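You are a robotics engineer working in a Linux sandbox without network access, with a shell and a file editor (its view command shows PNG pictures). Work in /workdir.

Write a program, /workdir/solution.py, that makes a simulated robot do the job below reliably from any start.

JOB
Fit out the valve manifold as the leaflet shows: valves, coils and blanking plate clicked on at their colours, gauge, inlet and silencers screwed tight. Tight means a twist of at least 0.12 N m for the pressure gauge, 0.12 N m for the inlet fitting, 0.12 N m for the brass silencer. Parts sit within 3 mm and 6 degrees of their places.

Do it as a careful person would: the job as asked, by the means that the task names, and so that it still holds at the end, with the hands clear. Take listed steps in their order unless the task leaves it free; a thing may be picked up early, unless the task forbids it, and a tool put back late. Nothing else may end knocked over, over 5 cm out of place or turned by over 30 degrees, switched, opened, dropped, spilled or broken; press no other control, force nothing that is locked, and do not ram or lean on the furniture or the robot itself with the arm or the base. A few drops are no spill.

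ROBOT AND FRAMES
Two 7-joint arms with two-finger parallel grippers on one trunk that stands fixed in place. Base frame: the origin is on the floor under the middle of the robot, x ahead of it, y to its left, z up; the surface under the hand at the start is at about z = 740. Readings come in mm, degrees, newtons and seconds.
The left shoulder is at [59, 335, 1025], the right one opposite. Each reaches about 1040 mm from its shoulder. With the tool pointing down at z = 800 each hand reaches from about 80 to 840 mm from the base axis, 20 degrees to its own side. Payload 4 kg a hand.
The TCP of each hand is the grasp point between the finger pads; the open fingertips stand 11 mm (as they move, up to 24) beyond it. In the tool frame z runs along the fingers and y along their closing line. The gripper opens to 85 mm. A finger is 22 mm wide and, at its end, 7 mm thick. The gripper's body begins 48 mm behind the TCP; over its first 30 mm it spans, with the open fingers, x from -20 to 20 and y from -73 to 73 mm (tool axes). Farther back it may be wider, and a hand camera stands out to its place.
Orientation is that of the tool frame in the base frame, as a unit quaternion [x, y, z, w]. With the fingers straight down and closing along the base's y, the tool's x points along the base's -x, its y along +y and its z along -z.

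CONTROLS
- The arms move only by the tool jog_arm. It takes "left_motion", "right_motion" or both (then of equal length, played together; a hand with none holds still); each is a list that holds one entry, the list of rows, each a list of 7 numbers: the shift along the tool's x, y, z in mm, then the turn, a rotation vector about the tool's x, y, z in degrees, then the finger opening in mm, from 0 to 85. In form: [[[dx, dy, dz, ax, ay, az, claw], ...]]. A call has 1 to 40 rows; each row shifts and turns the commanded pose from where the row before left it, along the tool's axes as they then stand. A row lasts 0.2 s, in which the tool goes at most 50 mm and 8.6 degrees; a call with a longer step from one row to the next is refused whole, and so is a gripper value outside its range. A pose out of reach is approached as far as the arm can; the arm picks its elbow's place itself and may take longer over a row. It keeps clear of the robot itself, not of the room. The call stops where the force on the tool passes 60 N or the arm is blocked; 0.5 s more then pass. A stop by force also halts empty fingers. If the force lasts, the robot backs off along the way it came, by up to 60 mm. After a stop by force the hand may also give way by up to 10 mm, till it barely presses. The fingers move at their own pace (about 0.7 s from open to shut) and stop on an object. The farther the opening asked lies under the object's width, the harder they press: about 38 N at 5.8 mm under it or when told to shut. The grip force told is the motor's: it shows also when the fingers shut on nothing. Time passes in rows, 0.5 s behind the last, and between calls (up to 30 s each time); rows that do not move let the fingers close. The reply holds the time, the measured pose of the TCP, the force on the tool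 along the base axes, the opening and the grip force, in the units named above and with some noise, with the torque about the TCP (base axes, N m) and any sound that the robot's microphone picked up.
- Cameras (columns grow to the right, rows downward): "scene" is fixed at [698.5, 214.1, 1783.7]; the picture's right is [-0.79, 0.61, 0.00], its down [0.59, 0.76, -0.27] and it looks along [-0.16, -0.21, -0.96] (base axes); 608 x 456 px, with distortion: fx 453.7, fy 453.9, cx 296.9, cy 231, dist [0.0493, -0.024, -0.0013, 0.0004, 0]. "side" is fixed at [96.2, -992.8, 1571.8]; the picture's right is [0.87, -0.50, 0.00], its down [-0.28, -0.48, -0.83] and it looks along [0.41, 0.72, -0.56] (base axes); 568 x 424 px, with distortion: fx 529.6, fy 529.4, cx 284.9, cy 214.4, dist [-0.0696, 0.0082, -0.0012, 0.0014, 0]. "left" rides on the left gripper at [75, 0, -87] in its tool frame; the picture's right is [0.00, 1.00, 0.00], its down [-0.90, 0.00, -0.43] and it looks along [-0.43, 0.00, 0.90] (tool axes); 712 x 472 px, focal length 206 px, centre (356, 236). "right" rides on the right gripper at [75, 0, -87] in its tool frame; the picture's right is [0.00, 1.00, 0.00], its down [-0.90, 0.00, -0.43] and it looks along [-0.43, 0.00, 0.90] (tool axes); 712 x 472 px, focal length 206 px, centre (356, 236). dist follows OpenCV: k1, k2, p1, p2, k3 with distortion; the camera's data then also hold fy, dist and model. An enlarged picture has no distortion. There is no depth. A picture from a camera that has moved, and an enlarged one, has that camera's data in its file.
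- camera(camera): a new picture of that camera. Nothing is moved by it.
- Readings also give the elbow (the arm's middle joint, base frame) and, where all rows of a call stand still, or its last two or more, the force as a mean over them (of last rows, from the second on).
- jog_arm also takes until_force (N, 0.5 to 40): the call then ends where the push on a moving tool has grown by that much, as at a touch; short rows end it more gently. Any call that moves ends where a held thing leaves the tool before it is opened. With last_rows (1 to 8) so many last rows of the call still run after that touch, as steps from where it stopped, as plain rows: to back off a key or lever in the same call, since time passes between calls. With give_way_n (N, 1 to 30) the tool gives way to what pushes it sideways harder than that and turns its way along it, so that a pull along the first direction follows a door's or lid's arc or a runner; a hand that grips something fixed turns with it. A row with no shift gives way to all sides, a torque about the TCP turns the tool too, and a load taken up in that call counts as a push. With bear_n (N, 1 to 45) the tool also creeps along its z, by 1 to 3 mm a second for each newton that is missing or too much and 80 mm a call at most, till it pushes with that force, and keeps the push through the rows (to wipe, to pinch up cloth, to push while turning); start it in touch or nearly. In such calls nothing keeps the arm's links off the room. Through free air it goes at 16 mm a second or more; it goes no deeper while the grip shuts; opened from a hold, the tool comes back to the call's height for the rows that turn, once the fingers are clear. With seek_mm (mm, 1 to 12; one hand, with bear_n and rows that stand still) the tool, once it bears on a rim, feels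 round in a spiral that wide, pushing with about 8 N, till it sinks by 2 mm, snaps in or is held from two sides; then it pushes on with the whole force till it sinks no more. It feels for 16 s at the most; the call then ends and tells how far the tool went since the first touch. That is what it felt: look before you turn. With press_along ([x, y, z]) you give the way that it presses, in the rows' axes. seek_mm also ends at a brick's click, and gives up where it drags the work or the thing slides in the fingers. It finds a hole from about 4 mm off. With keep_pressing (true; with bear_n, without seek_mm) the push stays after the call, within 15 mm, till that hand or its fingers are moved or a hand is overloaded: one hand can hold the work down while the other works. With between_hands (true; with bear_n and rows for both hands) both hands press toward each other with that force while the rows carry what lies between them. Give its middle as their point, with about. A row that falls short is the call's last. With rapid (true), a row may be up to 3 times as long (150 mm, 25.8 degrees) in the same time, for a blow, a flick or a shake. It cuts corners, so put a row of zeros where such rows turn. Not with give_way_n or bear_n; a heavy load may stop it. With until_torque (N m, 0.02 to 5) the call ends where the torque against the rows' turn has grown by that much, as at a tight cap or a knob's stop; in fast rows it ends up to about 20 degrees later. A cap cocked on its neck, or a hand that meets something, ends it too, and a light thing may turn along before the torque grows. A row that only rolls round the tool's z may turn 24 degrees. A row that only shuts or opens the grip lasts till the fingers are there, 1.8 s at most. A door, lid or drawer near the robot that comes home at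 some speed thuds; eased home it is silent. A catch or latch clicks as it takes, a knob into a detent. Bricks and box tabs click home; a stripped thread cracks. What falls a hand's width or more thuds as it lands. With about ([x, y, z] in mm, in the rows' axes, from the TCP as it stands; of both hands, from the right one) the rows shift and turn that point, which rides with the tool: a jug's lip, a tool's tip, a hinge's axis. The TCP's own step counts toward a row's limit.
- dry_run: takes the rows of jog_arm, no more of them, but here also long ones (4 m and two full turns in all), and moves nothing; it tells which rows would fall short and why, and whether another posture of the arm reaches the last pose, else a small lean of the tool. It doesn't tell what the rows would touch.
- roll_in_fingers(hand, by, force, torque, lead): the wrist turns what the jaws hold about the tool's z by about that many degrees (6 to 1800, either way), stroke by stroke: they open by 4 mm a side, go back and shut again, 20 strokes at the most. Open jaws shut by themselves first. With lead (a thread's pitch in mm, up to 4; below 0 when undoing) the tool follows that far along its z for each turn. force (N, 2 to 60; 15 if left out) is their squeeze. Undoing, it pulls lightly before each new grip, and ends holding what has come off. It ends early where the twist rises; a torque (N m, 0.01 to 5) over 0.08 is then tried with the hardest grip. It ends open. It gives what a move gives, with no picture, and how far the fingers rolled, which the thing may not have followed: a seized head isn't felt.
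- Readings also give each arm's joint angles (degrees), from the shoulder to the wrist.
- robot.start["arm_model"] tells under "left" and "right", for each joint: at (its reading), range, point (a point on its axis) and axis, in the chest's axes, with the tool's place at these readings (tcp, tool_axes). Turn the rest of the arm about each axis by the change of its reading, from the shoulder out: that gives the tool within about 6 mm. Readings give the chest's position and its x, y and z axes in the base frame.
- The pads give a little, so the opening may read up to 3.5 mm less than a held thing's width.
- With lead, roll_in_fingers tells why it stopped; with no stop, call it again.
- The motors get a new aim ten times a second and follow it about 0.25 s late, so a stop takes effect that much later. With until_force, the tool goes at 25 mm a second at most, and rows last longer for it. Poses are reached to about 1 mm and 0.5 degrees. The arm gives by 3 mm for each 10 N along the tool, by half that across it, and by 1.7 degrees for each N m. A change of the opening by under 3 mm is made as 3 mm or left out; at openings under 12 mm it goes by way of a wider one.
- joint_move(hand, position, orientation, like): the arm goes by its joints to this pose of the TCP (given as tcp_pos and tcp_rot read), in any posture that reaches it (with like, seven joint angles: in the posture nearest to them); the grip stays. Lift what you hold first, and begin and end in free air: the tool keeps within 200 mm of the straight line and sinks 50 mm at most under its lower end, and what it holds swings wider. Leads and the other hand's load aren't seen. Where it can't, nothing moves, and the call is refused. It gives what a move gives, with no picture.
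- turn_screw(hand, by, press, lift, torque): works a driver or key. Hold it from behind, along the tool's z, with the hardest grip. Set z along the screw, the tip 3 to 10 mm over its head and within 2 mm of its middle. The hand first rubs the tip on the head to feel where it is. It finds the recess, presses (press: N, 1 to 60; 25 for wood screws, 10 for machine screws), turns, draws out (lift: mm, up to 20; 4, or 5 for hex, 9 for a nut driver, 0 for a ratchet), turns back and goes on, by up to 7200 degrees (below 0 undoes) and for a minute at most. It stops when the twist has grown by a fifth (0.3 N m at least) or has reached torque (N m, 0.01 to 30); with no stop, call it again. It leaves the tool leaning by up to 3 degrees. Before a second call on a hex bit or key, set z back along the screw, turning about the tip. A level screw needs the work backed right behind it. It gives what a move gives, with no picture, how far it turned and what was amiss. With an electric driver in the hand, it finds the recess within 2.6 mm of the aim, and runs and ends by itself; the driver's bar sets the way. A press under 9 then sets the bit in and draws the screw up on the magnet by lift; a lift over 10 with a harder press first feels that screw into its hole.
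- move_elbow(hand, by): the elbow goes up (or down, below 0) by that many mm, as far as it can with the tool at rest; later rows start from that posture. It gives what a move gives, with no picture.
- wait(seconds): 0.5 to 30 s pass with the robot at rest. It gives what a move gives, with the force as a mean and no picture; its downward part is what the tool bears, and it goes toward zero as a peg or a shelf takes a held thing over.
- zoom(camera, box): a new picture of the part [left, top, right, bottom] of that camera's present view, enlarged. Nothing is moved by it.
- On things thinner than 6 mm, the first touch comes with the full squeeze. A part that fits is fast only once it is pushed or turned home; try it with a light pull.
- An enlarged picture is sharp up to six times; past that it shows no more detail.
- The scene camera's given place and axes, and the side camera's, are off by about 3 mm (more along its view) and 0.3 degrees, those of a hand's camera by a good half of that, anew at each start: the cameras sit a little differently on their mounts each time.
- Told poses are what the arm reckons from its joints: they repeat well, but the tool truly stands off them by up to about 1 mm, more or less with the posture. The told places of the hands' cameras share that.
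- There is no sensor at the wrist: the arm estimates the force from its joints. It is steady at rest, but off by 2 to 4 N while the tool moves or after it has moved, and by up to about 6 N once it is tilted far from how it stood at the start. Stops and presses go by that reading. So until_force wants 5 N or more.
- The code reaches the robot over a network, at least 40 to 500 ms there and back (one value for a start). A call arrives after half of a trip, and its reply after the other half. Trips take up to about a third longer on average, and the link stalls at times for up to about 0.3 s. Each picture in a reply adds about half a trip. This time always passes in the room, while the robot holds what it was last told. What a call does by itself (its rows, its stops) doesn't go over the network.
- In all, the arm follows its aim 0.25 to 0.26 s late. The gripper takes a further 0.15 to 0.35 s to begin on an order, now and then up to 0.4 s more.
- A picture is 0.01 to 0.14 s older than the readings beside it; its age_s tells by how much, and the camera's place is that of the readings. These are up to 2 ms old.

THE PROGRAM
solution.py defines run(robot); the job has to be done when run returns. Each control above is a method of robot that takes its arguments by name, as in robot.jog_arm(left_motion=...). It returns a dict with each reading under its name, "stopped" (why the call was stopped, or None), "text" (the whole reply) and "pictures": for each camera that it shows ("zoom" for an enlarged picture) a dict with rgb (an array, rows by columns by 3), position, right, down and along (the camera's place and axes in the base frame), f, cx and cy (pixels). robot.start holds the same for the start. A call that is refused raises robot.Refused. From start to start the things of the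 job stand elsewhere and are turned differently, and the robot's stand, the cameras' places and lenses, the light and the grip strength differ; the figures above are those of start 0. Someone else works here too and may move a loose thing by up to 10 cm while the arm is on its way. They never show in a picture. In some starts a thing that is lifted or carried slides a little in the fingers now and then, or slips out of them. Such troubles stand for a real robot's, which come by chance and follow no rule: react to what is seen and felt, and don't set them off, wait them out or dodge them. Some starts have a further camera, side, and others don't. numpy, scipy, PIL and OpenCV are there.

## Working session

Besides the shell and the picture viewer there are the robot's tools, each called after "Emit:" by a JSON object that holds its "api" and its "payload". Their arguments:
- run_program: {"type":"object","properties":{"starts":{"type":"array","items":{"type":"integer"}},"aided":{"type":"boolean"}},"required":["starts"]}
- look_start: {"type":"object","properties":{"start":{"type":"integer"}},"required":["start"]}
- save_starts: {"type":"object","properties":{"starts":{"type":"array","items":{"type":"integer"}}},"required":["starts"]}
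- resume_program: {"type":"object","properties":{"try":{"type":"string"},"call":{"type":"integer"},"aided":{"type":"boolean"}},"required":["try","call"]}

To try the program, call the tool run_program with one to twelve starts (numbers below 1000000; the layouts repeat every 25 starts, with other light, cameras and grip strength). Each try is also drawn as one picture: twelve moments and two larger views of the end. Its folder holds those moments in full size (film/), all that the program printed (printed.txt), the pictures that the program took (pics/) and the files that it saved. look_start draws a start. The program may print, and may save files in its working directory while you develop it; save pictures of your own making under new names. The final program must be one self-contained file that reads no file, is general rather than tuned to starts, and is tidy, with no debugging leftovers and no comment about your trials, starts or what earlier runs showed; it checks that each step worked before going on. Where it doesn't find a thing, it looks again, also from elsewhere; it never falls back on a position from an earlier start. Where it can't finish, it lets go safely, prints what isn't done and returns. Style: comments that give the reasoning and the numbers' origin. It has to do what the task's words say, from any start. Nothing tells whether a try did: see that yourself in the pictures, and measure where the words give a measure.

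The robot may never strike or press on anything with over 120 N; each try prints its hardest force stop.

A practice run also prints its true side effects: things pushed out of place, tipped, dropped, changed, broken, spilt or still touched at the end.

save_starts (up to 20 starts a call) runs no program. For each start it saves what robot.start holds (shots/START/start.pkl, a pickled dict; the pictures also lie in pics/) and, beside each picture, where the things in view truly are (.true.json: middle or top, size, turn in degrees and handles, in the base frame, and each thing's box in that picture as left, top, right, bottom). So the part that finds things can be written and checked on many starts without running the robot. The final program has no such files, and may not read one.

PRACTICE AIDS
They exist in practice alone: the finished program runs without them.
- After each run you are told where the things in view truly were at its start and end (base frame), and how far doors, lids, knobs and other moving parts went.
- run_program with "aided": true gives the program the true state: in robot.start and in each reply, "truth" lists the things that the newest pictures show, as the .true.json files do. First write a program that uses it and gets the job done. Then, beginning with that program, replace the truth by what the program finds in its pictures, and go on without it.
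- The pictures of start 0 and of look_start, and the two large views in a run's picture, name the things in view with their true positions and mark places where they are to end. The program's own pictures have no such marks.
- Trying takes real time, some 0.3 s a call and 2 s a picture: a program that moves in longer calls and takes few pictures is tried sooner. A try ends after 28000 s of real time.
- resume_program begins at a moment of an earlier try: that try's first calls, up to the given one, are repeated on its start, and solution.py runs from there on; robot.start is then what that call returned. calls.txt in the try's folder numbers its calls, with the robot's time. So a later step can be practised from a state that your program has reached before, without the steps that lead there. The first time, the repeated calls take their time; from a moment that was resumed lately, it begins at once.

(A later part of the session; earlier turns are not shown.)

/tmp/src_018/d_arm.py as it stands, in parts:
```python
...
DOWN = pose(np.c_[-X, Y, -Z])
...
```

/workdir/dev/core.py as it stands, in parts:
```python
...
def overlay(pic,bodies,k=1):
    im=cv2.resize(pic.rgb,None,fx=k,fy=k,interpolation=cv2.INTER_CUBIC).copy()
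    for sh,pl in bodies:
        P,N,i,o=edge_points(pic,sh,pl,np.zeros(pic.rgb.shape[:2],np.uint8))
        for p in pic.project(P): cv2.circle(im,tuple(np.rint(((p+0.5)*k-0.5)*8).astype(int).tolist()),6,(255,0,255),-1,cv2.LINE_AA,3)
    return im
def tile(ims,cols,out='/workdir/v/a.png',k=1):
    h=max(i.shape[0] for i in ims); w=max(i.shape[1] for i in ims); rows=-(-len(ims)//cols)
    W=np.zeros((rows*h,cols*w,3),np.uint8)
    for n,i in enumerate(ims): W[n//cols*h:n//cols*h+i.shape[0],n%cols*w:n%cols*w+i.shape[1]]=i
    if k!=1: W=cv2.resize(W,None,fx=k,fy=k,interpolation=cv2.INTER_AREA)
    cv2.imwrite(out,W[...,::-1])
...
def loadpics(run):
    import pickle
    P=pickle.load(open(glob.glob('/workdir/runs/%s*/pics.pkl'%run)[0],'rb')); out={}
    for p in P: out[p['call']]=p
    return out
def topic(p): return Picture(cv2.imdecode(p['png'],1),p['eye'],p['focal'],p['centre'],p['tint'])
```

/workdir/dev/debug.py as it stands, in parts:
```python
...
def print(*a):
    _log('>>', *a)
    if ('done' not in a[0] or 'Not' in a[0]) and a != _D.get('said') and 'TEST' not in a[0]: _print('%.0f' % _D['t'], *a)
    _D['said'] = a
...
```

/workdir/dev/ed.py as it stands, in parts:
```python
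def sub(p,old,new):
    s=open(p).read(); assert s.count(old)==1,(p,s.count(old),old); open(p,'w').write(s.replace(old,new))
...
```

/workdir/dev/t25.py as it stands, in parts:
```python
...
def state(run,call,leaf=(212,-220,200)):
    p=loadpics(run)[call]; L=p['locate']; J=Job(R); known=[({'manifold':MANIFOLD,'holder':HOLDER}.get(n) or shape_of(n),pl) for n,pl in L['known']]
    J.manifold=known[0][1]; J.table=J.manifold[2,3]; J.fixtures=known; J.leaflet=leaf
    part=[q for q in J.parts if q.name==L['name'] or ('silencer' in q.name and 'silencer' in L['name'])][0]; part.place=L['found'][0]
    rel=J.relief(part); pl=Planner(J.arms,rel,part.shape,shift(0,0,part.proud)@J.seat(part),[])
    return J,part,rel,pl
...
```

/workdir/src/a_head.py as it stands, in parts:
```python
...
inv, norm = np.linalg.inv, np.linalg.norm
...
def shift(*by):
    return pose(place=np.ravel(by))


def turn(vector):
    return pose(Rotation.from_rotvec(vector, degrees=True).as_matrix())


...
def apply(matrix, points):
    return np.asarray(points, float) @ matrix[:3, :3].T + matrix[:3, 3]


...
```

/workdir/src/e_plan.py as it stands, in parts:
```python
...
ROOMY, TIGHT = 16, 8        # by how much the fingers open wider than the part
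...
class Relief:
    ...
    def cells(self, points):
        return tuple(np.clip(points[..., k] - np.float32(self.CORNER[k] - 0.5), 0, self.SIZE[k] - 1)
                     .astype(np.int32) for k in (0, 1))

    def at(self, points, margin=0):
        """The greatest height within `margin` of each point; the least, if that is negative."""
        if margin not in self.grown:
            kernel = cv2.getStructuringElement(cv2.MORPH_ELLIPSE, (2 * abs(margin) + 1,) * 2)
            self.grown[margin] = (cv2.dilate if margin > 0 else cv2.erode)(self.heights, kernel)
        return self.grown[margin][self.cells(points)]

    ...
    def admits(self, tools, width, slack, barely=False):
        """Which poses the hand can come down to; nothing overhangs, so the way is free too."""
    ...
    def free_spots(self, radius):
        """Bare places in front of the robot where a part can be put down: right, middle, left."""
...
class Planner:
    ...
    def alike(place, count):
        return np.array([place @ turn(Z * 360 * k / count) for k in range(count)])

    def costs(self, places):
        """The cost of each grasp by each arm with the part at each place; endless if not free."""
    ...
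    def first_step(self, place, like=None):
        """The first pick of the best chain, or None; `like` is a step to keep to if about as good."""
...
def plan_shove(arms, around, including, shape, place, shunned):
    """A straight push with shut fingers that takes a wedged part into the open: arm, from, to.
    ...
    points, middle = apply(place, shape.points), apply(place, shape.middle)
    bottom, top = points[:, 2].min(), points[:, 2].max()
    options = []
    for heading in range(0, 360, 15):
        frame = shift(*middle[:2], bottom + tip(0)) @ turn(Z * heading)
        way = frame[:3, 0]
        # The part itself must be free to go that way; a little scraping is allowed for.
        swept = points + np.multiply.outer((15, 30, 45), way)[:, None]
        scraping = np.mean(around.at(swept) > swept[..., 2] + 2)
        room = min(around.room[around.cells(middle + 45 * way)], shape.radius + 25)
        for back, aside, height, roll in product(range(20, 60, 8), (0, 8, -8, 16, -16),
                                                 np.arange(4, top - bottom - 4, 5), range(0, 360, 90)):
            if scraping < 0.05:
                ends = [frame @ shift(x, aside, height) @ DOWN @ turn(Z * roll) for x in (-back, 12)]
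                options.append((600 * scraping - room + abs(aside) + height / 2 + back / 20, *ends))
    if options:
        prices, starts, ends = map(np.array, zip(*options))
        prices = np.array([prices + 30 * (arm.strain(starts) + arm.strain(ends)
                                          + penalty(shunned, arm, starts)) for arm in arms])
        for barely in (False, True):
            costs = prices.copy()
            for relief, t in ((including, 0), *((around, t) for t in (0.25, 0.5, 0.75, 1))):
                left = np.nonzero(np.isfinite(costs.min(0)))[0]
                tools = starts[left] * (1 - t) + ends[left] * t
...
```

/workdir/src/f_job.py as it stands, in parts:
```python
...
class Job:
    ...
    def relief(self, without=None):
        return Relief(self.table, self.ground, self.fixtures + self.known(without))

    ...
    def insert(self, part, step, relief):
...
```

```bash
cd /workdir; cat src/c_see.py; cat dev/build.sh dev/ed.py dev/t25.py; sed -n 1,60p dev/core.py
```

```text
# ------------------------------------------------------------------ seeing

class Picture:
    """A picture, its camera, and how well each pixel suits each of the COLOURS."""

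    def __init__(self, rgb, eye, focal, centre, tint):
        self.rgb, self.eye, self.focal, self.centre, self.tint = rgb, eye, focal, centre, tint
        self.smooth = cv2.GaussianBlur(rgb.astype(np.float32), (0, 0), 0.8)
        # The offset keeps the grain of black things from reading as colour.
        logs = np.log((self.smooth + 20) / (tint + 20)).astype(np.float32)
        bright = logs.max(2)
        # The table or the manifold always fills the brighter part of a picture.
        self.features = np.dstack([logs[..., 0] - logs[..., 1], logs[..., 2] - logs[..., 1],
                                   bright - np.percentile(bright[::4, ::4], 75)])
        misfit = [np.square((self.features - np.float32(mean)) / np.float32(spread)).sum(2)
                  for mean, spread in COLOURS.values()]
        self.suits = 1 / (1 + np.square(np.array(misfit) / 6))
        self.suits[INDEX["brass"]] = self.suits[[INDEX["brass"], INDEX["shaded brass"]]].max(0)

    def shrunk(self, by):
        size = np.maximum(np.rint(np.array(self.rgb.shape[1::-1]) * by), 1).astype(int)
        rgb = cv2.resize(self.rgb, size, interpolation=cv2.INTER_AREA)
        return Picture(rgb, self.eye, self.focal * by, (self.centre + 0.5) * by - 0.5, self.tint)

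    def project(self, points):
        local = (points - self.eye[:3, 3]) @ self.eye[:3, :3]
        return self.centre + self.focal * local[..., :2] / np.maximum(local[..., 2:], 1.0)

    def on_level(self, pixels, height):
        slopes = (np.asarray(pixels, float) - self.centre) / self.focal
        rays = slopes @ self.eye[:3, :2].T + self.eye[:3, 2]
        return self.eye[:3, 3] + rays * (height - self.eye[2, 3]) / np.minimum(rays[..., 2:], -0.05)

    def scale(self, point):
        """Pixels to the mm at that point."""
        return self.focal / max((point - self.eye[:3, 3]) @ self.eye[:3, 2], 1.0)

    def shows(self, points, margin=0):
        pixels = self.project(points)
        return ((pixels >= margin) & (pixels <= np.array(self.rgb.shape[1::-1]) - 1 - margin)).all(-1)

    def outlines(self, shape, place):
        """Colour, corners and pixels of each solid's outline, from the hindmost to the foremost."""
        level = apply(inv(place), self.eye[:3, 3])[2]
        found = []
        for colour, corners in shape.solids:
            low, high = corners[:, 2].min(), corners[:, 2].max()
            points = apply(place, corners)
            pixels = self.project(points)
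            hull = cv2.convexHull(pixels.astype(np.float32), returnPoints=False)[:, 0]
            depth = max(low - level, level - high, 0), abs(level - (low + high) / 2)
            found.append((depth, colour, points[hull], pixels[hull]))
        return [entry[1:] for entry in sorted(found, key=lambda entry: entry[0], reverse=True)]

    def paint(self, bodies):
        """The colour that each pixel would have if only these (shape, pose) pairs were there."""
        canvas = np.zeros(self.rgb.shape[:2], np.uint8)
        for shape, place in bodies:
            for colour, _, pixels in self.outlines(shape, place):
                fill(canvas, pixels, colour)
        return canvas


def fill(canvas, polygon, value):
    cv2.fillConvexPoly(canvas, np.rint(np.clip(polygon, -3e4, 3e4) * 8).astype(np.int32), value, shift=3)


def sample(image, pixels, method=cv2.INTER_LINEAR):
    return cv2.remap(image, pixels.astype(np.float32), None, method, borderMode=cv2.BORDER_REPLICATE)


def evidence(picture, known):
    """Per colour and pixel: how much better that colour explains the pixel than what is known."""
    logs = np.log(picture.suits + 0.03)
    explained = np.take_along_axis(logs, picture.paint(known)[None].astype(int), 0)[0]
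    return logs - np.maximum(explained, logs[INDEX["table"]])


def match(picture, gains, shape, poses, reach):
    """Slide each pose's drawing by up to `reach` mm; give (score in mm2, pose), best first."""
    scale = picture.scale(apply(poses[0], shape.middle))
    centre = picture.project(apply(poses[0], shape.middle))
    extent = max(abs(picture.project(apply(place, shape.corners)) - centre).max() for place in poses)
    half, slide = int(min(extent, 200)) + 2, int(reach * scale) + 1
    corner = np.rint(centre).astype(int) - half
    size = 2 * (half + slide)
    move = np.c_[np.eye(2), slide - corner]
    windows = {colour: cv2.warpAffine(gains[colour], move, (size, size)) for colour, _ in shape.solids}
    results = []
    for place in poses:
        drawing = np.zeros((2 * half, 2 * half), np.uint8)
        for colour, _, pixels in picture.outlines(shape, place):
            fill(drawing, pixels - corner, colour)
        scores = sum(cv2.matchTemplate(window, np.float32(drawing == colour), cv2.TM_CCORR)
                     for colour, window in windows.items())
        _, score, _, best = cv2.minMaxLoc(scores)
        middle = apply(place, shape.middle)
        moved = picture.on_level(picture.project(middle) + best - slide, middle[2])
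        results.append((score / scale ** 2, shift(moved - middle) @ place))
    return sorted(results, key=lambda result: -result[0])


def edge_points(picture, shape, place, hidden):
    """Points on the visible outlines, their outward normals, and the colours on either side."""
    outlines = picture.outlines(shape, place)
    owners = np.zeros(picture.rgb.shape[:2], np.uint8)
    spacing = max(4.0, picture.scale(apply(place, shape.middle)))
    points, normals, numbers = [], [], []
    for number, (_, corners, pixels) in enumerate(outlines, 1):
        fill(owners, pixels, number)
        sides = np.roll(pixels, -1, 0) - pixels
        ends = np.r_[0, np.cumsum(norm(sides, axis=1))]
        steps = np.interp(np.arange(spacing / 2, min(ends[-1], 2e4), spacing), ends, range(len(ends)))
        side, share = steps.astype(int), (steps % 1)[:, None]
        points.append(corners[side] * (1 - share) + np.roll(corners, -1, 0)[side] * share)
        normals.append(unit(sides[side, ::-1] * (1, -1)))
        numbers.append(np.full(len(side), number))
    points, normals, numbers = map(np.concatenate, (points, normals, numbers))
    pixels = picture.project(points)
    colours = np.array([INDEX["table"]] + [colour for colour, _, _ in outlines])
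    inner, outer = (sample(owners, (pixels + by * normals)[None], cv2.INTER_NEAREST)[0] for by in (-2, 2.5))
    keep = ((inner == numbers) & (outer < numbers) & (colours[inner] != colours[outer])
            & picture.shows(points, 4) & (sample(hidden, pixels[None], cv2.INTER_NEAREST)[0] == 0))
    return points[keep], normals[keep], colours[inner[keep]], colours[outer[keep]]


def find_edges(picture, points, normals, inner, outer, window):
    """Along each normal, the offset in pixels and the strength of the likeliest edge."""
    offsets = np.arange(-int(window) - 4, int(window) + 5)
    line = picture.project(points)[:, None] + offsets[:, None] * normals[:, None]
    profile = np.sqrt(sample(picture.smooth, line) + 20)
    slope = norm(np.gradient(profile, axis=1), axis=2)
    suits = np.array([sample(layer, line) for layer in picture.suits])
    rows = np.arange(len(points))
    inside = suits[inner, rows]
    # Beyond the thing, or in a mirror, there may be anything: it is enough that its own colour ends.
    mirror, table = INDEX["mirror"], INDEX["table"]
    ended = (1 - inside * (inner != mirror)[:, None]) * np.isin(outer, (table, mirror))[:, None]
    outside = np.maximum(suits[outer, rows] * (outer != mirror)[:, None], ended)
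    sides = np.roll(inside, 3, 1) * np.roll(outside, -3, 1)
    peaks = (slope >= np.roll(slope, 1, 1)) & (slope >= np.roll(slope, -1, 1)) & (abs(offsets) <= window + 1)
    strength = np.tanh(slope / 0.25) * np.sqrt(sides) * peaks
    best = (strength * np.exp(-np.square(offsets / window) / 2))[:, 1:-1].argmax(1) + 1
    before, at, after = (slope[rows, best + k] for k in (-1, 0, 1))
    between = np.clip((after - before) / (2 * (2 * at - before - after) + 1e-6), -0.5, 0.5)
    return offsets[best] + between, strength[rows, best]


def fit(picture, shape, place, spread, covers=(), axes=np.eye(3), reach=4.0):
    """Pull a pose onto the picture's edges; give it and the share of its outline that was found.

    `spread` tells how far the pose may be off: three shifts and three turns along `axes`.
    `covers` are bodies that may hide the thing.
    """
    hidden = cv2.dilate(picture.paint(covers), np.ones((7, 7), np.uint8))
    stiffness = np.diag(1 / np.square(np.maximum(spread, 1e-3)))
    total, quality = np.zeros(6), 0.0
    for share in (1, 1, 0.6, 0.4, 0.25, 0.15, 0.15):
        points, normals, inner, outer = edge_points(picture, shape, place, hidden)
        if len(points) < 10:
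            return place, 0.0
        scale = picture.scale(points.mean(0))
        window = max(reach * share * scale, 2.0)
        offsets, strength = find_edges(picture, points, normals, inner, outer, window)
        middle = apply(place, shape.middle)
        motions = [*axes.T, *(np.radians(np.cross(axis, points - middle)) for axis in axes.T)]
        pixels = picture.project(points)
        slopes = np.array([((picture.project(points + 0.1 * motion) - pixels) * normals).sum(1) / 0.1
                           for motion in motions]).T
        step = np.zeros(6)
        for _ in range(5):
            misses = offsets - slopes @ step
            weights = strength / (1 + np.square(misses / (0.4 * window))) ** 2
            # Neighbouring points err together, so each counts as good to only 0.5 mm.
            weighted = slopes.T * weights / (0.5 * scale) ** 2
            step = np.linalg.solve(weighted @ slopes + stiffness, weighted @ offsets - stiffness @ total)
        total += step
        place = shift(axes @ step[:3]) @ about(middle, turn(axes @ step[3:])) @ place
        quality = np.mean(strength / (1 + (misses / max(0.5 * scale, 1.0)) ** 4))
    return place, quality


def agreement(picture, shape, place, covers=()):
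    """How well, from 0 to 1, the pixels have the colours that the shape would give them."""
    drawing = picture.paint([(shape, place)]) * (picture.paint(covers) == 0)
    areas = [picture.suits[colour][drawing == colour] for colour in np.unique(drawing[drawing > 0])]
    # By the root of its area, so that a small label or collar counts too.
    weights = [np.sqrt(area.size) for area in areas]
    return np.average([area.mean() for area in areas], weights=weights) if areas else 0.0


Found = namedtuple("Found", "place quality score")
NOT_FOUND = Found(None, 0.0, 0.0)


def judged_fit(picture, shape, place, spread, covers=(), axes=np.eye(3), reach=4.0):
    """A fit, scored by outline and colours together: about 1.2 to 1.8 for the right thing."""
    place, quality = fit(picture, shape, place, spread, covers, axes, reach)
    return Found(place, quality, quality + agreement(picture, shape, place, covers))


def by_label(picture, place, covers, likely):
    """The plate has one outline four ways round. Its label tells which, or else `likely` does."""
    bare = picture.paint(covers) == 0

    def worth(way):
        drawing = picture.paint([(PLATE, way)]) * bare
        label, body = (picture.features[cv2.erode(np.uint8(drawing == INDEX[colour]), None) > 0, 2]
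                       for colour in ("white", "black"))
        # Even in the shade the label is twice as bright as the rest; out of sight it says nothing.
        contrast = np.median(label) - np.median(body) - 0.35 if min(len(label), len(body)) > 30 else 0
        return contrast - gap(way, likely)[1] / 1e4

    return max((place @ about(PLATE.middle, turn(180 * axis)) for axis in (0 * X, X, Y, Z)), key=worth)


def fit_held(picture, shape, tool, held, covers):
    """Fit a part in the fingers. They centre and square it, but it may have slid or pivoted."""
    expected = tool @ held

    def attempt(drop, pivot, spread, reach):
        start = shift(0, 0, -drop) @ tool @ about(Z * 10, turn(Y * pivot)) @ held
        return judged_fit(picture, shape, start, spread, covers, tool[:3, :3], reach)

    def worth(found):
        """Mostly it stays as it was taken, so any change has to earn its place."""
        slid = norm(apply(found.place, shape.middle) - apply(expected, shape.middle))
        return found.score - 0.008 * slid - 0.007 * gap(found.place, expected)[1]

    fits = [attempt(0, 0, (1, 0.5, 1, 1, 2, 1), 3)]
    fits += [attempt(drop, 0, (3, 1, 3, 1, 2, 1), 4) for drop in (0, 4, 8)]
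    # A face seen at a graze mirrors the table, and a pivot that hides it would win unduly.
    if max(fits, key=worth).quality < 0.62:
        fits += [attempt(drop, pivot, (4, 1, 4, 2, 15, 2), 5) for drop in (0, 5) for pivot in (0, 12, -12)]
    return max(fits, key=worth)


def blobs(picture, gain, size, most):
    """Pixels at the middles of the strongest patches of a colour, about `size` pixels across."""
    blurred = cv2.GaussianBlur(np.maximum(gain, 0), (0, 0), size / 3)
    highest = cv2.dilate(blurred, np.ones((int(size) * 2 + 1,) * 2))
    rows, columns = np.nonzero((blurred == highest) & (blurred > 0.4))
    return np.c_[columns, rows][np.argsort(-blurred[rows, columns])[:most]]


def resting_guesses(picture, gains, shape, pixel, level, reach):
    """The likeliest ways for the shape to rest on that level near that pixel, best first."""
    guesses = []
    for rest in shape.rests:
        height = apply(rest, shape.middle)[2]
        spot = picture.on_level(pixel, level + height) - Z * height
        upright = abs(rest[2, 2]) > 0.99
        yaws = range(0, 360 // shape.sides if upright else 360, 15 if shape.sides > 1 else 10)
        ranked = match(picture, gains, shape, [shift(spot) @ turn(Z * yaw) @ rest for yaw in yaws], reach)
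        # The runner-up is the best of those that point another way.
        guesses += ranked[:1] + [guess for guess in ranked if gap(guess[1], ranked[0][1])[1] > 50][:1]
    return sorted(guesses, key=lambda guess: -guess[0])


def locate(picture, shape, near, relief, levels, covers, last=None):
    """Fit the shape near that point. `levels` are the usual and the odd heights it may rest at."""
    coarse = picture.shrunk(min(0.9 / picture.scale(near), 1))
    gains, pixel = evidence(coarse, relief.bodies), coarse.project(near)

    def guesses(heights, count):
        found = [guess for level in heights
                 for guess in resting_guesses(coarse, gains, shape, pixel, level, 16)]
        return [place for _, place in sorted(found, key=lambda guess: -guess[0])[:count]]

    def leaning(place):
        for reach in (7, 4, 3):
            place = relief.landed(shape, place, picture.eye[:3, 3])
            found = judged_fit(picture, shape, place, (5, 5, 0.3, 12, 12, 15), covers, reach=reach)
            place = found.place
        return found

    def worth(found):
        """It can't be inside something else, but for a stud in its hole."""
        points = apply(found.place, shape.points)
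        return found.score - max(np.mean(relief.at(points, -2) > points[:, 2] + 3) - 0.15, 0)

    # One picture tells little of the height, so the thing is taken to rest on its level.
    starts = ([] if last is None else [last]) + guesses(levels[0], 4)
    best = max((judged_fit(picture, shape, start, (5, 5, 0.5, 0, 0, 15), covers) for start in starts),
               key=worth)
    # Unless it fits clearly better leaning on something, as it may after a fall.
    tilted = [best.place]
    if best.quality < 0.6 and levels[1]:
        tilted += [about(apply(start, shape.middle), turn(lean)) @ start
                   for start in guesses(levels[0] + levels[1], 6) + starts[:1]
                   for lean in 25 * np.r_[[0 * X, X, -X, Y, -Y]]]
    other = max(map(leaning, tilted), key=worth)
    if worth(other) > worth(best) + 0.1:
        best = other
    if shape is PLATE:
        best = best._replace(place=by_label(picture, best.place, covers, starts[0]))
    return best


def find_manifold(picture, table):
    """The manifold's pose and how well it fits, starting from its red and green patches."""
    gains = evidence(picture, [])
    reds, greens = (picture.on_level(blobs(picture, gains[INDEX[colour]], 8, 8), table + DECK)
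                    for colour in ("red", "green"))
    found = [(0.0, np.eye(4))]
    for red, green in product(reds, greens):
        if abs(norm(red - green) - (STATIONS["red"] - STATIONS["green"])) < 10:
            left = unit(red - green)
            place = pose(np.c_[np.cross(left, Z), left, Z], red) @ shift(40.5, -STATIONS["red"], -DECK)
            for reach in (8, 4):
                place, quality = fit(picture, MANIFOLD, place, (5, 5, 5, 0, 0, 3), reach=reach)
            found.append((quality * agreement(picture, MANIFOLD, place), place))
    return max(found, key=lambda entry: entry[0])


NO_LEAFLET = (np.inf, 0, 0)


def find_leaflet(pictures, manifold):
    """The leaflet's foot and its two sides in the manifold's frame, by its long white streaks."""
    # Laid out in that frame, 2 mm to a cell, the streaks run along the rows.
    cells = np.array([[(x, y, 0.0) for y in range(-400, 400, 2)] for x in range(100, 350, 2)])
    points, white = apply(manifold, cells), np.zeros(cells.shape[:2], np.uint8)
    for picture in pictures:
        paper = np.uint8(picture.suits[INDEX["white"]] > picture.suits[INDEX["table"]] + 0.05)
        laid = sample(paper, picture.project(points), cv2.INTER_NEAREST) * picture.shows(points)
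        white |= cv2.morphologyEx(laid, cv2.MORPH_OPEN, np.ones((1, 61), np.uint8), borderValue=0)
    streaks = cells[white > 0]
    if not len(streaks):
        return NO_LEAFLET
    return streaks[:, 0].min(), streaks[:, 1].min(), streaks[:, 1].max()
#!/bin/bash
cd /workdir; cat src/[a-f]_*.py > solution.py; [ "$1" = debug ] && { echo; echo "DROPS = ${2:-0}"; cat dev/debug.py; } >> solution.py; python -m py_compile solution.py && rm -rf __pycache__ && wc -l solution.py
def sub(p,old,new):
    s=open(p).read(); assert s.count(old)==1,(p,s.count(old),old); open(p,'w').write(s.replace(old,new))
def between(p,a,b,new):
    s=open(p).read(); assert s.count(a)==1,(p,s.count(a),a); i=s.index(a); j=s.index(b,i) if b else len(s); open(p,'w').write(s[:i]+new+s[j:])
A,B,C,D,P,F=['/workdir/src/%s.py'%n for n in('a_head','b_shapes','c_see','d_arm','e_plan','f_job')]
DBG='/workdir/dev/debug.py'
"""replay planner at a locate context: run call"""
import sys,pickle; sys.path.insert(0,'/workdir/dev')
from core import *
exec(open('/workdir/src/f_job.py').read())
class R: start=pickle.load(open('/workdir/shots/0/start.pkl','rb'))
def state(run,call,leaf=(212,-220,200)):
    p=loadpics(run)[call]; L=p['locate']; J=Job(R); known=[({'manifold':MANIFOLD,'holder':HOLDER}.get(n) or shape_of(n),pl) for n,pl in L['known']]
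    J.manifold=known[0][1]; J.table=J.manifold[2,3]; J.fixtures=known; J.leaflet=leaf
    part=[q for q in J.parts if q.name==L['name'] or ('silencer' in q.name and 'silencer' in L['name'])][0]; part.place=L['found'][0]
    rel=J.relief(part); pl=Planner(J.arms,rel,part.shape,shift(0,0,part.proud)@J.seat(part),[])
    return J,part,rel,pl
if __name__=='__main__':
    J,part,rel,pl=state(sys.argv[1],int(sys.argv[2]))
    s=pl.first_step(part.place); print(s and (s.arm.side,s.tool[:3,2],s.final))
    places=pl.alike(part.place,part.shape.sides); c=pl.costs(places)
    ok=np.isfinite(c).any(0); print('free grasps',ok.sum(1),'finish',np.isfinite(pl.finish).any(0).sum(1),'detour',np.isfinite(pl.detour).any(0).sum(1))
    ang=lambda g: sorted(set(np.degrees(np.arccos(-pl.tools[g,2,2].clip(-1,1))).round().astype(int).tolist()))
    for a in (0,1): print(a,'pick',ang(np.nonzero(ok[a])[0]),'finish',ang(np.nonzero(np.isfinite(pl.finish).any(0)[a])[0]),'detour',ang(np.nonzero(np.isfinite(pl.detour).any(0)[a])[0]))
    try: print(plan_shove(J.arms,rel,J.relief(),part.shape,part.place,[])[1:])
    except Setback as e: print(e)
import sys,glob
src=''.join(open(f).read() for f in sorted(glob.glob('/workdir/src/[a-e]_*.py')))
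exec(compile(src,'core','exec'))
np.set_printoptions(precision=2,suppress=True,linewidth=200)
def mkpic(c,tint,off=np.zeros(3)):
    eye=pose(np.column_stack([c['right'],c['down'],c['along']]),c['position']+(c['T'][:3,:3]@off if c.get('T') is not None else 0))
    return Picture(c['rgb'],eye,c['f'],np.array([c['cx'],c['cy']])-0.5,tint)
def overlay(pic,bodies,k=1):
    im=cv2.resize(pic.rgb,None,fx=k,fy=k,interpolation=cv2.INTER_CUBIC).copy()
    for sh,pl in bodies:
        P,N,i,o=edge_points(pic,sh,pl,np.zeros(pic.rgb.shape[:2],np.uint8))
        for p in pic.project(P): cv2.circle(im,tuple(np.rint(((p+0.5)*k-0.5)*8).astype(int).tolist()),6,(255,0,255),-1,cv2.LINE_AA,3)
    return im
def tile(ims,cols,out='/workdir/v/a.png',k=1):
    h=max(i.shape[0] for i in ims); w=max(i.shape[1] for i in ims); rows=-(-len(ims)//cols)
    W=np.zeros((rows*h,cols*w,3),np.uint8)
    for n,i in enumerate(ims): W[n//cols*h:n//cols*h+i.shape[0],n%cols*w:n%cols*w+i.shape[1]]=i
    if k!=1: W=cv2.resize(W,None,fx=k,fy=k,interpolation=cv2.INTER_AREA)
    cv2.imwrite(out,W[...,::-1])
def shape_of(name):
    w=name.split()
    if w[-1]=='valve': return valve(w[0])
    if w[-1]=='coil': return coil(w[0])
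    return {'brass silencer':SILENCER,'inlet fitting':INLET,'pressure gauge':GAUGE,'blanking plate':PLATE}.get(name)
def loadpics(run):
    import pickle
    P=pickle.load(open(glob.glob('/workdir/runs/%s*/pics.pkl'%run)[0],'rb')); out={}
    for p in P: out[p['call']]=p
    return out
def topic(p): return Picture(cv2.imdecode(p['png'],1),p['eye'],p['focal'],p['centre'],p['tint'])
```

```bash
cd /workdir; cat dev/debug.py; ls; ls -d */ ; ls runs 2>/dev/null | tail -20
```

```text
# ===== development add-on (not part of the final program)
import time as _time, traceback as _tb, pickle as _pk
np.set_printoptions(precision=1, suppress=True, linewidth=220)
_D = dict(t=0.0, n=0, truth=[], calls=0, depth=0, pics=[], last=None)
_LOG = open('log.txt', 'w')
def _log(*a):
    _LOG.write('%6.1f #%-4d' % (_D['t'], _D['calls']) + '  ' * _D['depth'] + ' '.join(str(x) for x in a) + '\n'); _LOG.flush()
_print = print
def print(*a):
    _log('>>', *a)
    if ('done' not in a[0] or 'Not' in a[0]) and a != _D.get('said') and 'TEST' not in a[0]: _print('%.0f' % _D['t'], *a)
    _D['said'] = a
def _P(T):
    return '%s z%s x%s' % (T[:3, 3], (T[:3, 2] * 100).round().astype(int), (T[:3, 0] * 100).round().astype(int))
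class _Proxy:
    def __init__(s, r): s._r = r; s.start = r.start; s.Refused = r.Refused; _D['t'] = r.start['t']
    def __getattr__(s, name):
        f = getattr(s._r, name)
        def g(**k):
            rep = f(**k); _D['calls'] += 1
            _D['t'] = rep.get('t', _D['t'])
            if rep.get('truth') is not None: _D['truth'] = rep['truth']
            if name == 'dry_run':
                short = [v for kk, v in rep.items() if 'short' in kk]
                if 'row' in str(short): _log('dry', str(rep['text'])[:300].replace('\n', ' | '))
            elif name == 'zoom': pass
            else:
                side = k.get('hand') or ('left' if 'left_motion' in k else 'right')
                if name == 'wait': side = 'left'
                rows = k.get(side + '_motion', [[]])[0]
                _log('.', name[:4], side[0], len(rows), {a: b for a, b in k.items() if 'motion' not in a and a != 'hand'} or '', np.array(rep[side + '_tcp_pos']), 'F', np.array(rep[side + '_contact_force']), 'w', rep[side + '_width'],
                     *(['STOP', rep['stopped']] if rep.get('stopped') else []), *(['HEARD', rep['heard']] if rep.get('heard') else []),
                     *(['rolled', rep.get('fingers rolled'), rep.get('strokes')] if name.startswith('roll') else []),
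                     )
            return rep
        return g
def _overlay(pic, bodies, name):
    im = pic.rgb.copy()
    for sh, pl in bodies:
        if pl is None: continue
        try: P, N, i, o = edge_points(pic, sh, pl, np.zeros(pic.rgb.shape[:2], np.uint8))
        except Exception: continue
        for p in pic.project(P): cv2.circle(im, tuple(np.rint(p * 8).astype(int).tolist()), 7, (255, 0, 255), -1, cv2.LINE_AA, 3)
    fn = 'o%03d_%s.jpg' % (_D['n'], name.replace(' ', '_')); _D['n'] += 1
    cv2.imwrite(fn, im[..., ::-1]); return fn
def _err(shape, name, place):
    if place is None: return 'NONE'
    m = apply(place, shape.middle); tr = _D['truth']
    if isinstance(tr, dict): tr = tr.get('things', [])
    c = [t for t in tr if t['name'].split()[-1] == name.split()[-1] and ('silencer' in name or t['name'] == name)]
    if not c: return ''
    t = min(c, key=lambda t: norm(np.array(t['centre']) - m))
    return 'ERR %s truth tilt %s yaw %s' % (m - t['centre'], t.get('tilt'), t.get('yaw'))
_pic = Arm.picture
def _picture(self, *a, **k):
    p = _pic(self, *a, **k); _D['last'] = p
    _D['pics'].append(dict(n=_D['n'], call=_D['calls'], side=self.side, eye=p.eye, focal=p.focal, centre=p.centre, tint=p.tint, tool=self.pose, width=self.width, truth=_D['truth'],
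                           png=cv2.imencode('.png', p.rgb)[1]))
    return p
Arm.picture = _picture
def _wrap(cls, name, after=None):
    f = getattr(cls, name, None)
    if f is None: return
    def g(self, *a, **k):
        _log(name, *[x.name if isinstance(x, Part) else x.side if isinstance(x, Arm) else '' for x in a]); _D['depth'] += 1
        try:
            r = f(self, *a, **k)
            if after: after(self, r, *a, **k)
            return r
        except Setback as e:
            if name in ('look_in_hand',) and _D['last'] is not None: _log(_overlay(_D['last'], [(a[0].shape, a[1].arm.pose @ a[1].held)], 'FAIL_' + name))
            raise
        finally: _D['depth'] -= 1
    setattr(cls, name, g)
def _a_rec(self, r, arm, shape, near, part=None, expected=None, **k):
    nm = part.name if part else 'holder'; r = r.place
    _log('->', 'near', near, _P(r) if r is not None else None, _err(shape, nm, r), _D.get('qs'), _overlay(_D['last'], [(shape, r)], nm))
def _a_hand(self, r, part, step, *a, **k):
    pl = step.arm.pose @ step.held
    _log('->', _P(pl), 'held', _P(step.held), _err(part.shape, part.name, pl), _D.get('qs'), _overlay(_D['last'], [(part.shape, pl), (MANIFOLD, self.manifold)], 'hand_' + part.name))
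def _a_step(self, s, *a, **k):
    if s is None: return _log('-> no step')
    _log('->', s.arm.side, 'w', s.width, s.slack, 'final' if s.final else 'stage', 'tool', _P(s.tool), 'to', _P(s.target @ inv(s.held)))
def _a_fix(self, r, *a, **k):
    _log('-> manifold', _P(self.manifold), turn_of(self.manifold), [(_P(p)) for _, p in self.fixtures[1:]], [a.lens_error for a in self.arms],
         self.leaflet)
_wrap(Job, 'recognise', _a_rec); _wrap(Job, 'look_in_hand', _a_hand); _wrap(Planner, 'first_step', _a_step); _wrap(Job, 'find_fixtures', _a_fix)
for _n in 'survey carry pick put_down insert let_go fasten screw click advance shove'.split(): _wrap(Job, _n)
for _n in 'press feel_down'.split(): _wrap(Arm, _n)
def _a_travel(self, r, *a, **k):
    _log('posture', self.side[0], 'elbow off %.0f' % norm(self.elbow - self.posture(self.pose)[0]), 'dy %.0f' % ((self.elbow - self.posture(self.pose)[0]) @ self.outward), 'roll err %.0f' % (self.joints[6] * self.outward[1] - self.wrist_angles(self.pose)[1]), self.joints.round().astype(int))
_wrap(Arm, 'travel', _a_travel)
_locate = locate
def _nm(sh):
    for n, s in (('brass silencer', SILENCER), ('inlet fitting', INLET), ('pressure gauge', GAUGE), ('blanking plate', PLATE), ('manifold', MANIFOLD), ('holder', HOLDER)):
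        if s is sh: return n
    return sh.key + (' valve' if sh.height == 58 else ' coil')
def locate(picture, shape, near, relief, levels, covers, last=None):
    r = _locate(picture, shape, near, relief, levels, covers, last); known = relief.bodies
    _D['pics'][-1]['locate'] = dict(name=_nm(shape), near=near, levels=levels, known=[(_nm(s), p) for s, p in known], covers=[(_nm(s), p) for s, p in covers[1:]], last=last, found=tuple(r))
    _D['qs'] = 'q%.2f/%.2f' % (r.quality, r.score)
    return r
_held = fit_held
def fit_held(picture, shape, tool, held, covers):
    r = _held(picture, shape, tool, held, covers)
    _D['pics'][-1]['held'] = dict(name=_nm(shape), held=held, found=tuple(r)); _D['qs'] = 'q%.2f/%.2f' % (r.quality, r.score)
    return r
def _fakes():
    _cl = Job.click; _sc = Job.screw
    def _click(self, part, arm, tool):
        part.n = getattr(part, 'n', 0) + 1
        _cl(self, part, arm, tool)
        if part.n <= 2 and part.name in ('yellow valve', 'blanking plate', 'red coil'): part.clicked = False; raise Setback('FAKE no click')
    def _screw(self, part, arm, tool):
        part.n = getattr(part, 'n', 0) + 1
        if part.n <= 2 and part.name in ('front silencer', 'pressure gauge', 'inlet fitting'): raise Setback('FAKE not tight')
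        _sc(self, part, arm, tool)
    Job.click = _click; Job.screw = _screw
def _drops():
    _ins = Job.insert; _rng = np.random.default_rng(DROPS)
    def _insert(self, part, step, relief):
        if getattr(part, 'dropped', False): return _ins(self, part, step, relief)
        part.dropped = True
        self.fly(part, step)
        _rng = np.random.default_rng(int(abs(step.tool[0, 3]) * 10) + DROPS)
        d = np.r_[_rng.uniform(-55, 40), _rng.uniform(-45, 45) + (40 if 'silencer' in part.name else 0), 0]
        step.arm.nudge(d, pace=20); step.arm.grip(step.width + 20)
        raise Setback('TEST DROP at %s' % (step.arm.pose @ step.held)[:3, 3])
    Job.insert = _insert
_fit = fit
def fit(picture, shape, place, *a, **k):
    r = _fit(picture, shape, place, *a, **k)
    if shape is MANIFOLD or (shape.height == 58 and a and a[0][5] < 0.5): _log('fit base q%.2f' % r[1], (r[0] - place)[:3, 3])
    return r
FAKE_X = 501.0
_run = run
def run(robot):
    t0 = _time.process_time()
    if DROPS: (_fakes if abs(robot.start['left_tcp_pos'][0] - FAKE_X) < 0.3 else _drops)()
    try: _run(_Proxy(robot))
    except Exception: _log(_tb.format_exc()); _print(_tb.format_exc()[-300:])
    _print('t %.0f calls %d pics %d cpu %.0f' % (_D['t'], _D['calls'], len(_D['pics']), _time.process_time() - t0))
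    _pk.dump(_D['pics'], open('pics.pkl', 'wb'))
dev
pics
runs
shots
solution.py
src
start0
v
dev/
pics/
runs/
shots/
src/
start0/
v/
019_start1
019_start10
019_start11
019_start12
019_start25
019_start28
019_start7
019_start9
023_start104
023_start109
023_start125
023_start158
023_start160
023_start183
023_start186
023_start200
024_start10
024_start100
024_start7
024_start9
```

```bash
cd /workdir; python - <<'E'
import sys; sys.path.insert(0,'dev')
from ed import *
sub('dev/core.py',"glob.glob('/workdir/runs/%s*/pics.pkl'%run)[0]","(glob.glob('/workdir/runs/%s/pics.pkl'%run) or glob.glob('/workdir/runs/%s*/pics.pkl'%run))[0]")
E
cat > dev/t26.py <<'E'
import sys; sys.path.insert(0,'/workdir/dev')
from t25 import *
J,part,rel,pl=state('024_start10',1219,(224,-234,280))
print(part.place)
s=pl.first_step(part.place); print(s and (s.arm.side,s.tool[:3,2],s.final))
places=pl.alike(part.place,part.shape.sides); c=pl.costs(places)
ok=np.isfinite(c).any(0); print('free grasps',ok.sum(1),'finish',np.isfinite(pl.finish).any(0).sum(1),'detour',np.isfinite(pl.detour).any(0).sum(1))
ang=lambda g: sorted(set((int(w),int(a)) for w,a in zip(pl.widths[g],np.degrees(np.arccos(-pl.tools[g,2,2].clip(-1,1))).round())))
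for a in (0,1): print(a,'pick',ang(np.nonzero(ok[a])[0]),'\n finish',ang(np.nonzero(np.isfinite(pl.finish).any(0)[a])[0]),'\n detour',ang(np.nonzero(np.isfinite(pl.detour).any(0)[a])[0]))
print(rel.free_spots(20))
E
python dev/t26.py
```

```text
[[ -0.99   0.16   0.   705.43]
 [  0.16   0.99  -0.   -64.21]
 [ -0.    -0.    -1.   765.93]
 [  0.     0.     0.     1.  ]]
None
free grasps [ 56 122] finish [244 266] detour [645 645]
0 pick [(24, 157), (24, 158), (24, 165)] 
 finish [(24, 8), (24, 15), (24, 22), (24, 23), (24, 30), (24, 38), (24, 45), (24, 52)] 
 detour [(24, 0), (24, 8), (24, 15), (24, 22), (24, 23), (24, 30), (24, 38), (24, 45), (24, 52), (24, 60), (24, 68), (24, 75), (24, 83), (24, 90), (24, 98), (24, 105), (24, 113), (24, 120), (24, 128), (24, 135), (24, 142), (26, 90)]
1 pick [(24, 150), (24, 157), (24, 158), (24, 165), (24, 172), (24, 180)] 
 finish [(24, 0), (24, 8), (24, 15), (24, 22), (24, 23), (24, 30), (24, 38), (24, 45), (24, 52)] 
 detour [(24, 0), (24, 8), (24, 15), (24, 22), (24, 23), (24, 30), (24, 38), (24, 45), (24, 52), (24, 60), (24, 68), (24, 75), (24, 83), (24, 90), (24, 98), (24, 105), (24, 113), (24, 120), (24, 128), (24, 135), (24, 142), (26, 90)]
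[array([ 450.  , -200.  ,  740.11]), array([450.  ,   0.  , 740.11]), array([450.  , 200.  , 740.11])]
```

```bash
cd /workdir; python dev/lg.py 024_start7 0 99999 0 | grep -n -i -E "no step|room|coil" | tail -12 | cut -c1-220; cat > dev/t27.py <<'E'
import sys; sys.path.insert(0,'/workdir/dev')
from t25 import *
J,part,rel,pl=state('024_start7',1031,(224,-234,280))
print(part.place, J.manifold)
print(inv(J.manifold)@part.place, apply(inv(J.manifold)@part.place,part.shape.middle))
for s,p in J.fixtures: print(s.key,s.height,(inv(J.manifold)@p)[:3,3])
s=pl.first_step(part.place); print(s and (s.arm.side,s.tool[:3,2],s.final))
places=pl.alike(part.place,part.shape.sides); c=pl.costs(places)
ok=np.isfinite(c).any(0); print('free grasps',ok.sum(1),'finish',np.isfinite(pl.finish).any(0).sum(1),'detour',np.isfinite(pl.detour).any(0).sum(1))
for w in (24,26):
    tools=(places[:,None]@pl.tools[pl.widths==w]).reshape(-1,4,4); tools=tools[(abs(tools[:,2,1])<.35)&(tools[:,2,2]<-.57)]
    print(w,len(tools),rel.admits(tools,w,TIGHT).sum(),rel.admits(tools,w,TIGHT,True).sum())
p=loadpics('024_start7')[1031]; tile([overlay(topic(p),[(part.shape,part.place)])],1)
E
python dev/t27.py
```

```text
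27:1921 #865 >> red coil: it doesn't go in
29:1993 #915 >> red coil: done
30:2018 #931 >> yellow coil: TEST DROP at [602. -116.2 841.1]
32:2130 #1000 >> yellow coil: done
33:2156 #1015 >> green coil: TEST DROP at [626. -135.5 839.6]
34:2182 #1031 >> green coil: there is no room to take it
35:2182 #1032 >> green coil: there is no room to take it
36:2182 #1033 >> green coil: there is no room to take it
37:2182 #1034 >> green coil: there is no room to take it
38:2182 #1035 >> green coil: there is no room to take it
39:2182 #1036 >> green coil: there is no room to take it
40:2208 #1038 >> Not done: green coil
[[  -0.01    0.     -1.    618.59]
 [  -1.      0.07    0.01 -149.98]
 [   0.07    1.      0.    803.45]
 [   0.      0.      0.      1.  ]] [[   1.     -0.     -0.    617.54]
 [   0.      1.     -0.   -119.92]
 [   0.      0.      1.    739.99]
 [   0.      0.      0.      1.  ]]
[[ -0.01   0.    -1.     1.03]
 [ -1.     0.07   0.01 -30.06]
 [  0.07   1.     0.    63.46]
 [  0.     0.     0.     1.  ]] [-11.97 -29.96  63.49]
red 35.8 [0. 0. 0.]
dark 16.5 [-20.07 300.16  -0.  ]
brown 43.0 [  26. -148.   19.]
brown 43.0 [ -26. -148.   19.]
blue 33.0 [  0. 155.  19.]
black 39.0 [ 0. 95. 19.]
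red 58.0 [ 0. 30. 28.]
yellow 58.0 [  0. -10.  28.]
green 58.0 [  0. -50.  28.]
black 16.0 [  0. -90.  28.]
red 26.0 [17. 30. 58.]
yellow 26.0 [ 17. -10.  58.]
None
free grasps [0 0] finish [122 266] detour [645 645]
24 1620 0 0
26 6048 0 0
```

View /workdir/v/a.png

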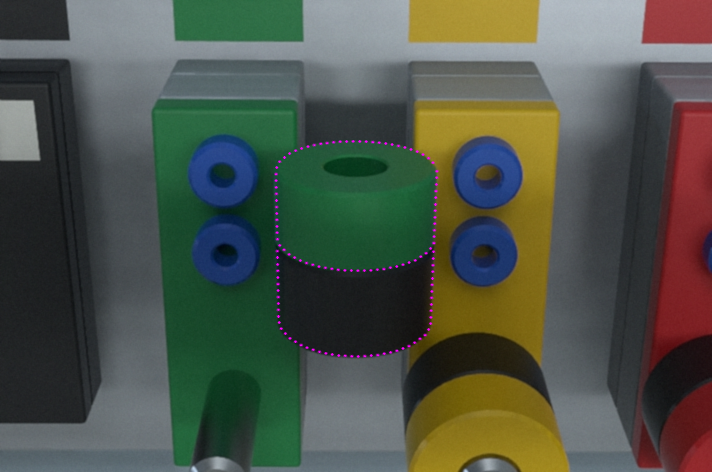

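```bash
cd /workdir; python - <<'E'
import sys; sys.path.insert(0,'dev')
from ed import *
sub(P,"""        scraping = np.mean(around.at(swept) > swept[..., 2] + 2)
        room = min(around.room[around.cells(middle + 45 * way)], shape.radius + 25)
        for back, aside, height, roll in product(range(20, 60, 8), (0, 8, -8, 16, -16),
                                                 np.arange(4, top - bottom - 4, 5), range(0, 360, 90)):
            if scraping < 0.05:
                ends = [frame @ shift(x, aside, height) @ DOWN @ turn(Z * roll) for x in (-back, 12)]
                options.append((600 * scraping - room + abs(aside) + height / 2 + back / 20, *ends))
""","""        scraping, blocked = (np.mean(around.at(swept, margin) > swept[..., 2] + 2) for margin in (0, -2))
        if blocked > 0.03:
            continue
        room = min(around.room[around.cells(middle + 45 * way)], shape.radius + 25)
        for back, aside, height, roll in product(range(20, 60, 8), (0, 8, -8, 16, -16),
                                                 np.arange(4, top - bottom - 4, 5), range(0, 360, 90)):
            ends = [frame @ shift(x, aside, height) @ DOWN @ turn(Z * roll) for x in (-back, 12)]
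            options.append((600 * scraping - room + abs(aside) + height / 2 + back / 20, *ends))
""")
E
cat >> dev/t27.py <<'E'
try:
    a,s,e=plan_shove(J.arms,rel,J.relief(),part.shape,part.place,[]); print(a.side,(inv(J.manifold)@s),(inv(J.manifold)@e)[:3,3])
except Setback as e: print(e)
E
python dev/t27.py | tail -7; cat dev/t22.py
```

```text
red 26.0 [17. 30. 58.]
yellow 26.0 [ 17. -10.  58.]
None
free grasps [0 0] finish [122 266] detour [645 645]
24 1620 0 0
26 6048 0 0
there is no room to take it
"""coverage of grasp/shove for parts lying on or beside the manifold"""
import sys,pickle,time; sys.path.insert(0,'/workdir/dev')
from core import *
exec(open('/workdir/src/f_job.py').read())
from multiprocessing import Pool
class R: start=pickle.load(open('/workdir/shots/0/start.pkl','rb'))
def job(k):
    J=Job(R); J.manifold=shift(617,-70,740); J.fixtures=[(MANIFOLD,J.manifold),(HOLDER,J.manifold@shift(-20,300,0))]; J.leaflet=(215,-220,200)
    for p in J.parts[:k]: p.place=J.seat(p)
    return J
def samples(J,p,rel,n,rng):
    out=[]; sh=p.shape
    while len(out)<n:
        xy=np.array([rng.uniform(-85,85),np.clip(p.seat[1]+rng.normal()*45,-215,215),0])
        pl=J.manifold@shift(xy)@turn(Z*rng.uniform(0,360))@sh.rests[rng.integers(len(sh.rests))]
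        P=apply(pl,sh.points); g=P[:,2]-rel.at(P); pl=shift(0,0,-g.min())@pl
        lean=rng.random()<0.0
        c=P[g<g.min()+2.5][:,:2]; m=apply(pl,sh.middle)
        hull=cv2.convexHull(np.float32(c))
        if len(hull)>2 and cv2.pointPolygonTest(hull,(float(m[0]),float(m[1])),True)>-2.5 and rel.room[rel.cells(P)].min()<12 and (rel.at(m,3)<m[2]): out.append(pl)
    return out
def one(k):
    cv2.setNumThreads(1)
    rng=np.random.default_rng(k); J=job(k); p=J.parts[k]; rel=J.relief(p); pl=Planner(J.arms,rel,p.shape,shift(0,0,p.proud)@J.seat(p),[]); c=Counter(); bad=[]; T=0
    for s in samples(J,p,rel,N,rng):
        p.place=s
        if pl.first_step(s): c['step']+=1; continue
        t0=time.time()
        try: plan_shove(J.arms,rel,J.relief(),p.shape,s,[]); c['shove']+=1
        except Setback: c['none']+=1; bad.append(s)
        T=max(T,time.time()-t0)
    return p.name,dict(c),bad,T
N=40
if __name__=='__main__':
    with Pool(2) as pool: Rs=pool.map(one,range(11),chunksize=1)
    for k,(n,c,bad,T) in enumerate(Rs):
        print(n,c,'%.1fs'%T,[ (apply(inv(job(0).manifold)@b,job(0).parts[k].shape.middle).round().astype(int).tolist()) for b in bad][:6])
    pickle.dump([r[2] for r in Rs],open('/workdir/v/bad.pkl','wb'))
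```

```bash
cd /workdir; time python dev/t22.py | cut -c1-200; cp src/e_plan.py /tmp/e_new.py; python - <<'E'
import sys; sys.path.insert(0,'dev')
from ed import *
sub(P,"""        scraping, blocked = (np.mean(around.at(swept, margin) > swept[..., 2] + 2) for margin in (0, -2))
        if blocked > 0.03:
""","""        scraping = np.mean(around.at(swept) > swept[..., 2] + 2)
        if scraping > 0.05:
""")
E
time python dev/t22.py | cut -c1-200
```

```text
rear silencer {'step': 39, 'shove': 1} 0.7s []
front silencer {'step': 40} 0.0s []
inlet fitting {'step': 40} 0.0s []
pressure gauge {'step': 39, 'shove': 1} 0.8s []
red valve {'step': 39, 'shove': 1} 1.1s []
yellow valve {'step': 37, 'shove': 3} 1.2s []
green valve {'shove': 5, 'step': 35} 1.0s []
blanking plate {'step': 31, 'shove': 9} 0.4s []
red coil {'step': 29, 'shove': 11} 0.8s []
yellow coil {'shove': 9, 'step': 31} 0.6s []
green coil {'step': 34, 'shove': 6} 0.6s []
rear silencer {'step': 39, 'shove': 1} 0.6s []
front silencer {'step': 40} 0.0s []
inlet fitting {'step': 40} 0.0s []
pressure gauge {'step': 39, 'shove': 1} 0.6s []
red valve {'step': 39, 'shove': 1} 1.2s []
yellow valve {'step': 37, 'shove': 3} 1.0s []
green valve {'shove': 5, 'step': 35} 0.8s []
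blanking plate {'step': 31, 'shove': 9} 0.2s []
red coil {'step': 29, 'shove': 11} 0.5s []
yellow coil {'shove': 9, 'step': 31} 0.4s []
green coil {'step': 34, 'shove': 6} 0.4s []
real	0m40.161s
user	1m14.486s
sys	0m1.880s

real	0m33.385s
user	0m59.489s
sys	0m1.642s
```

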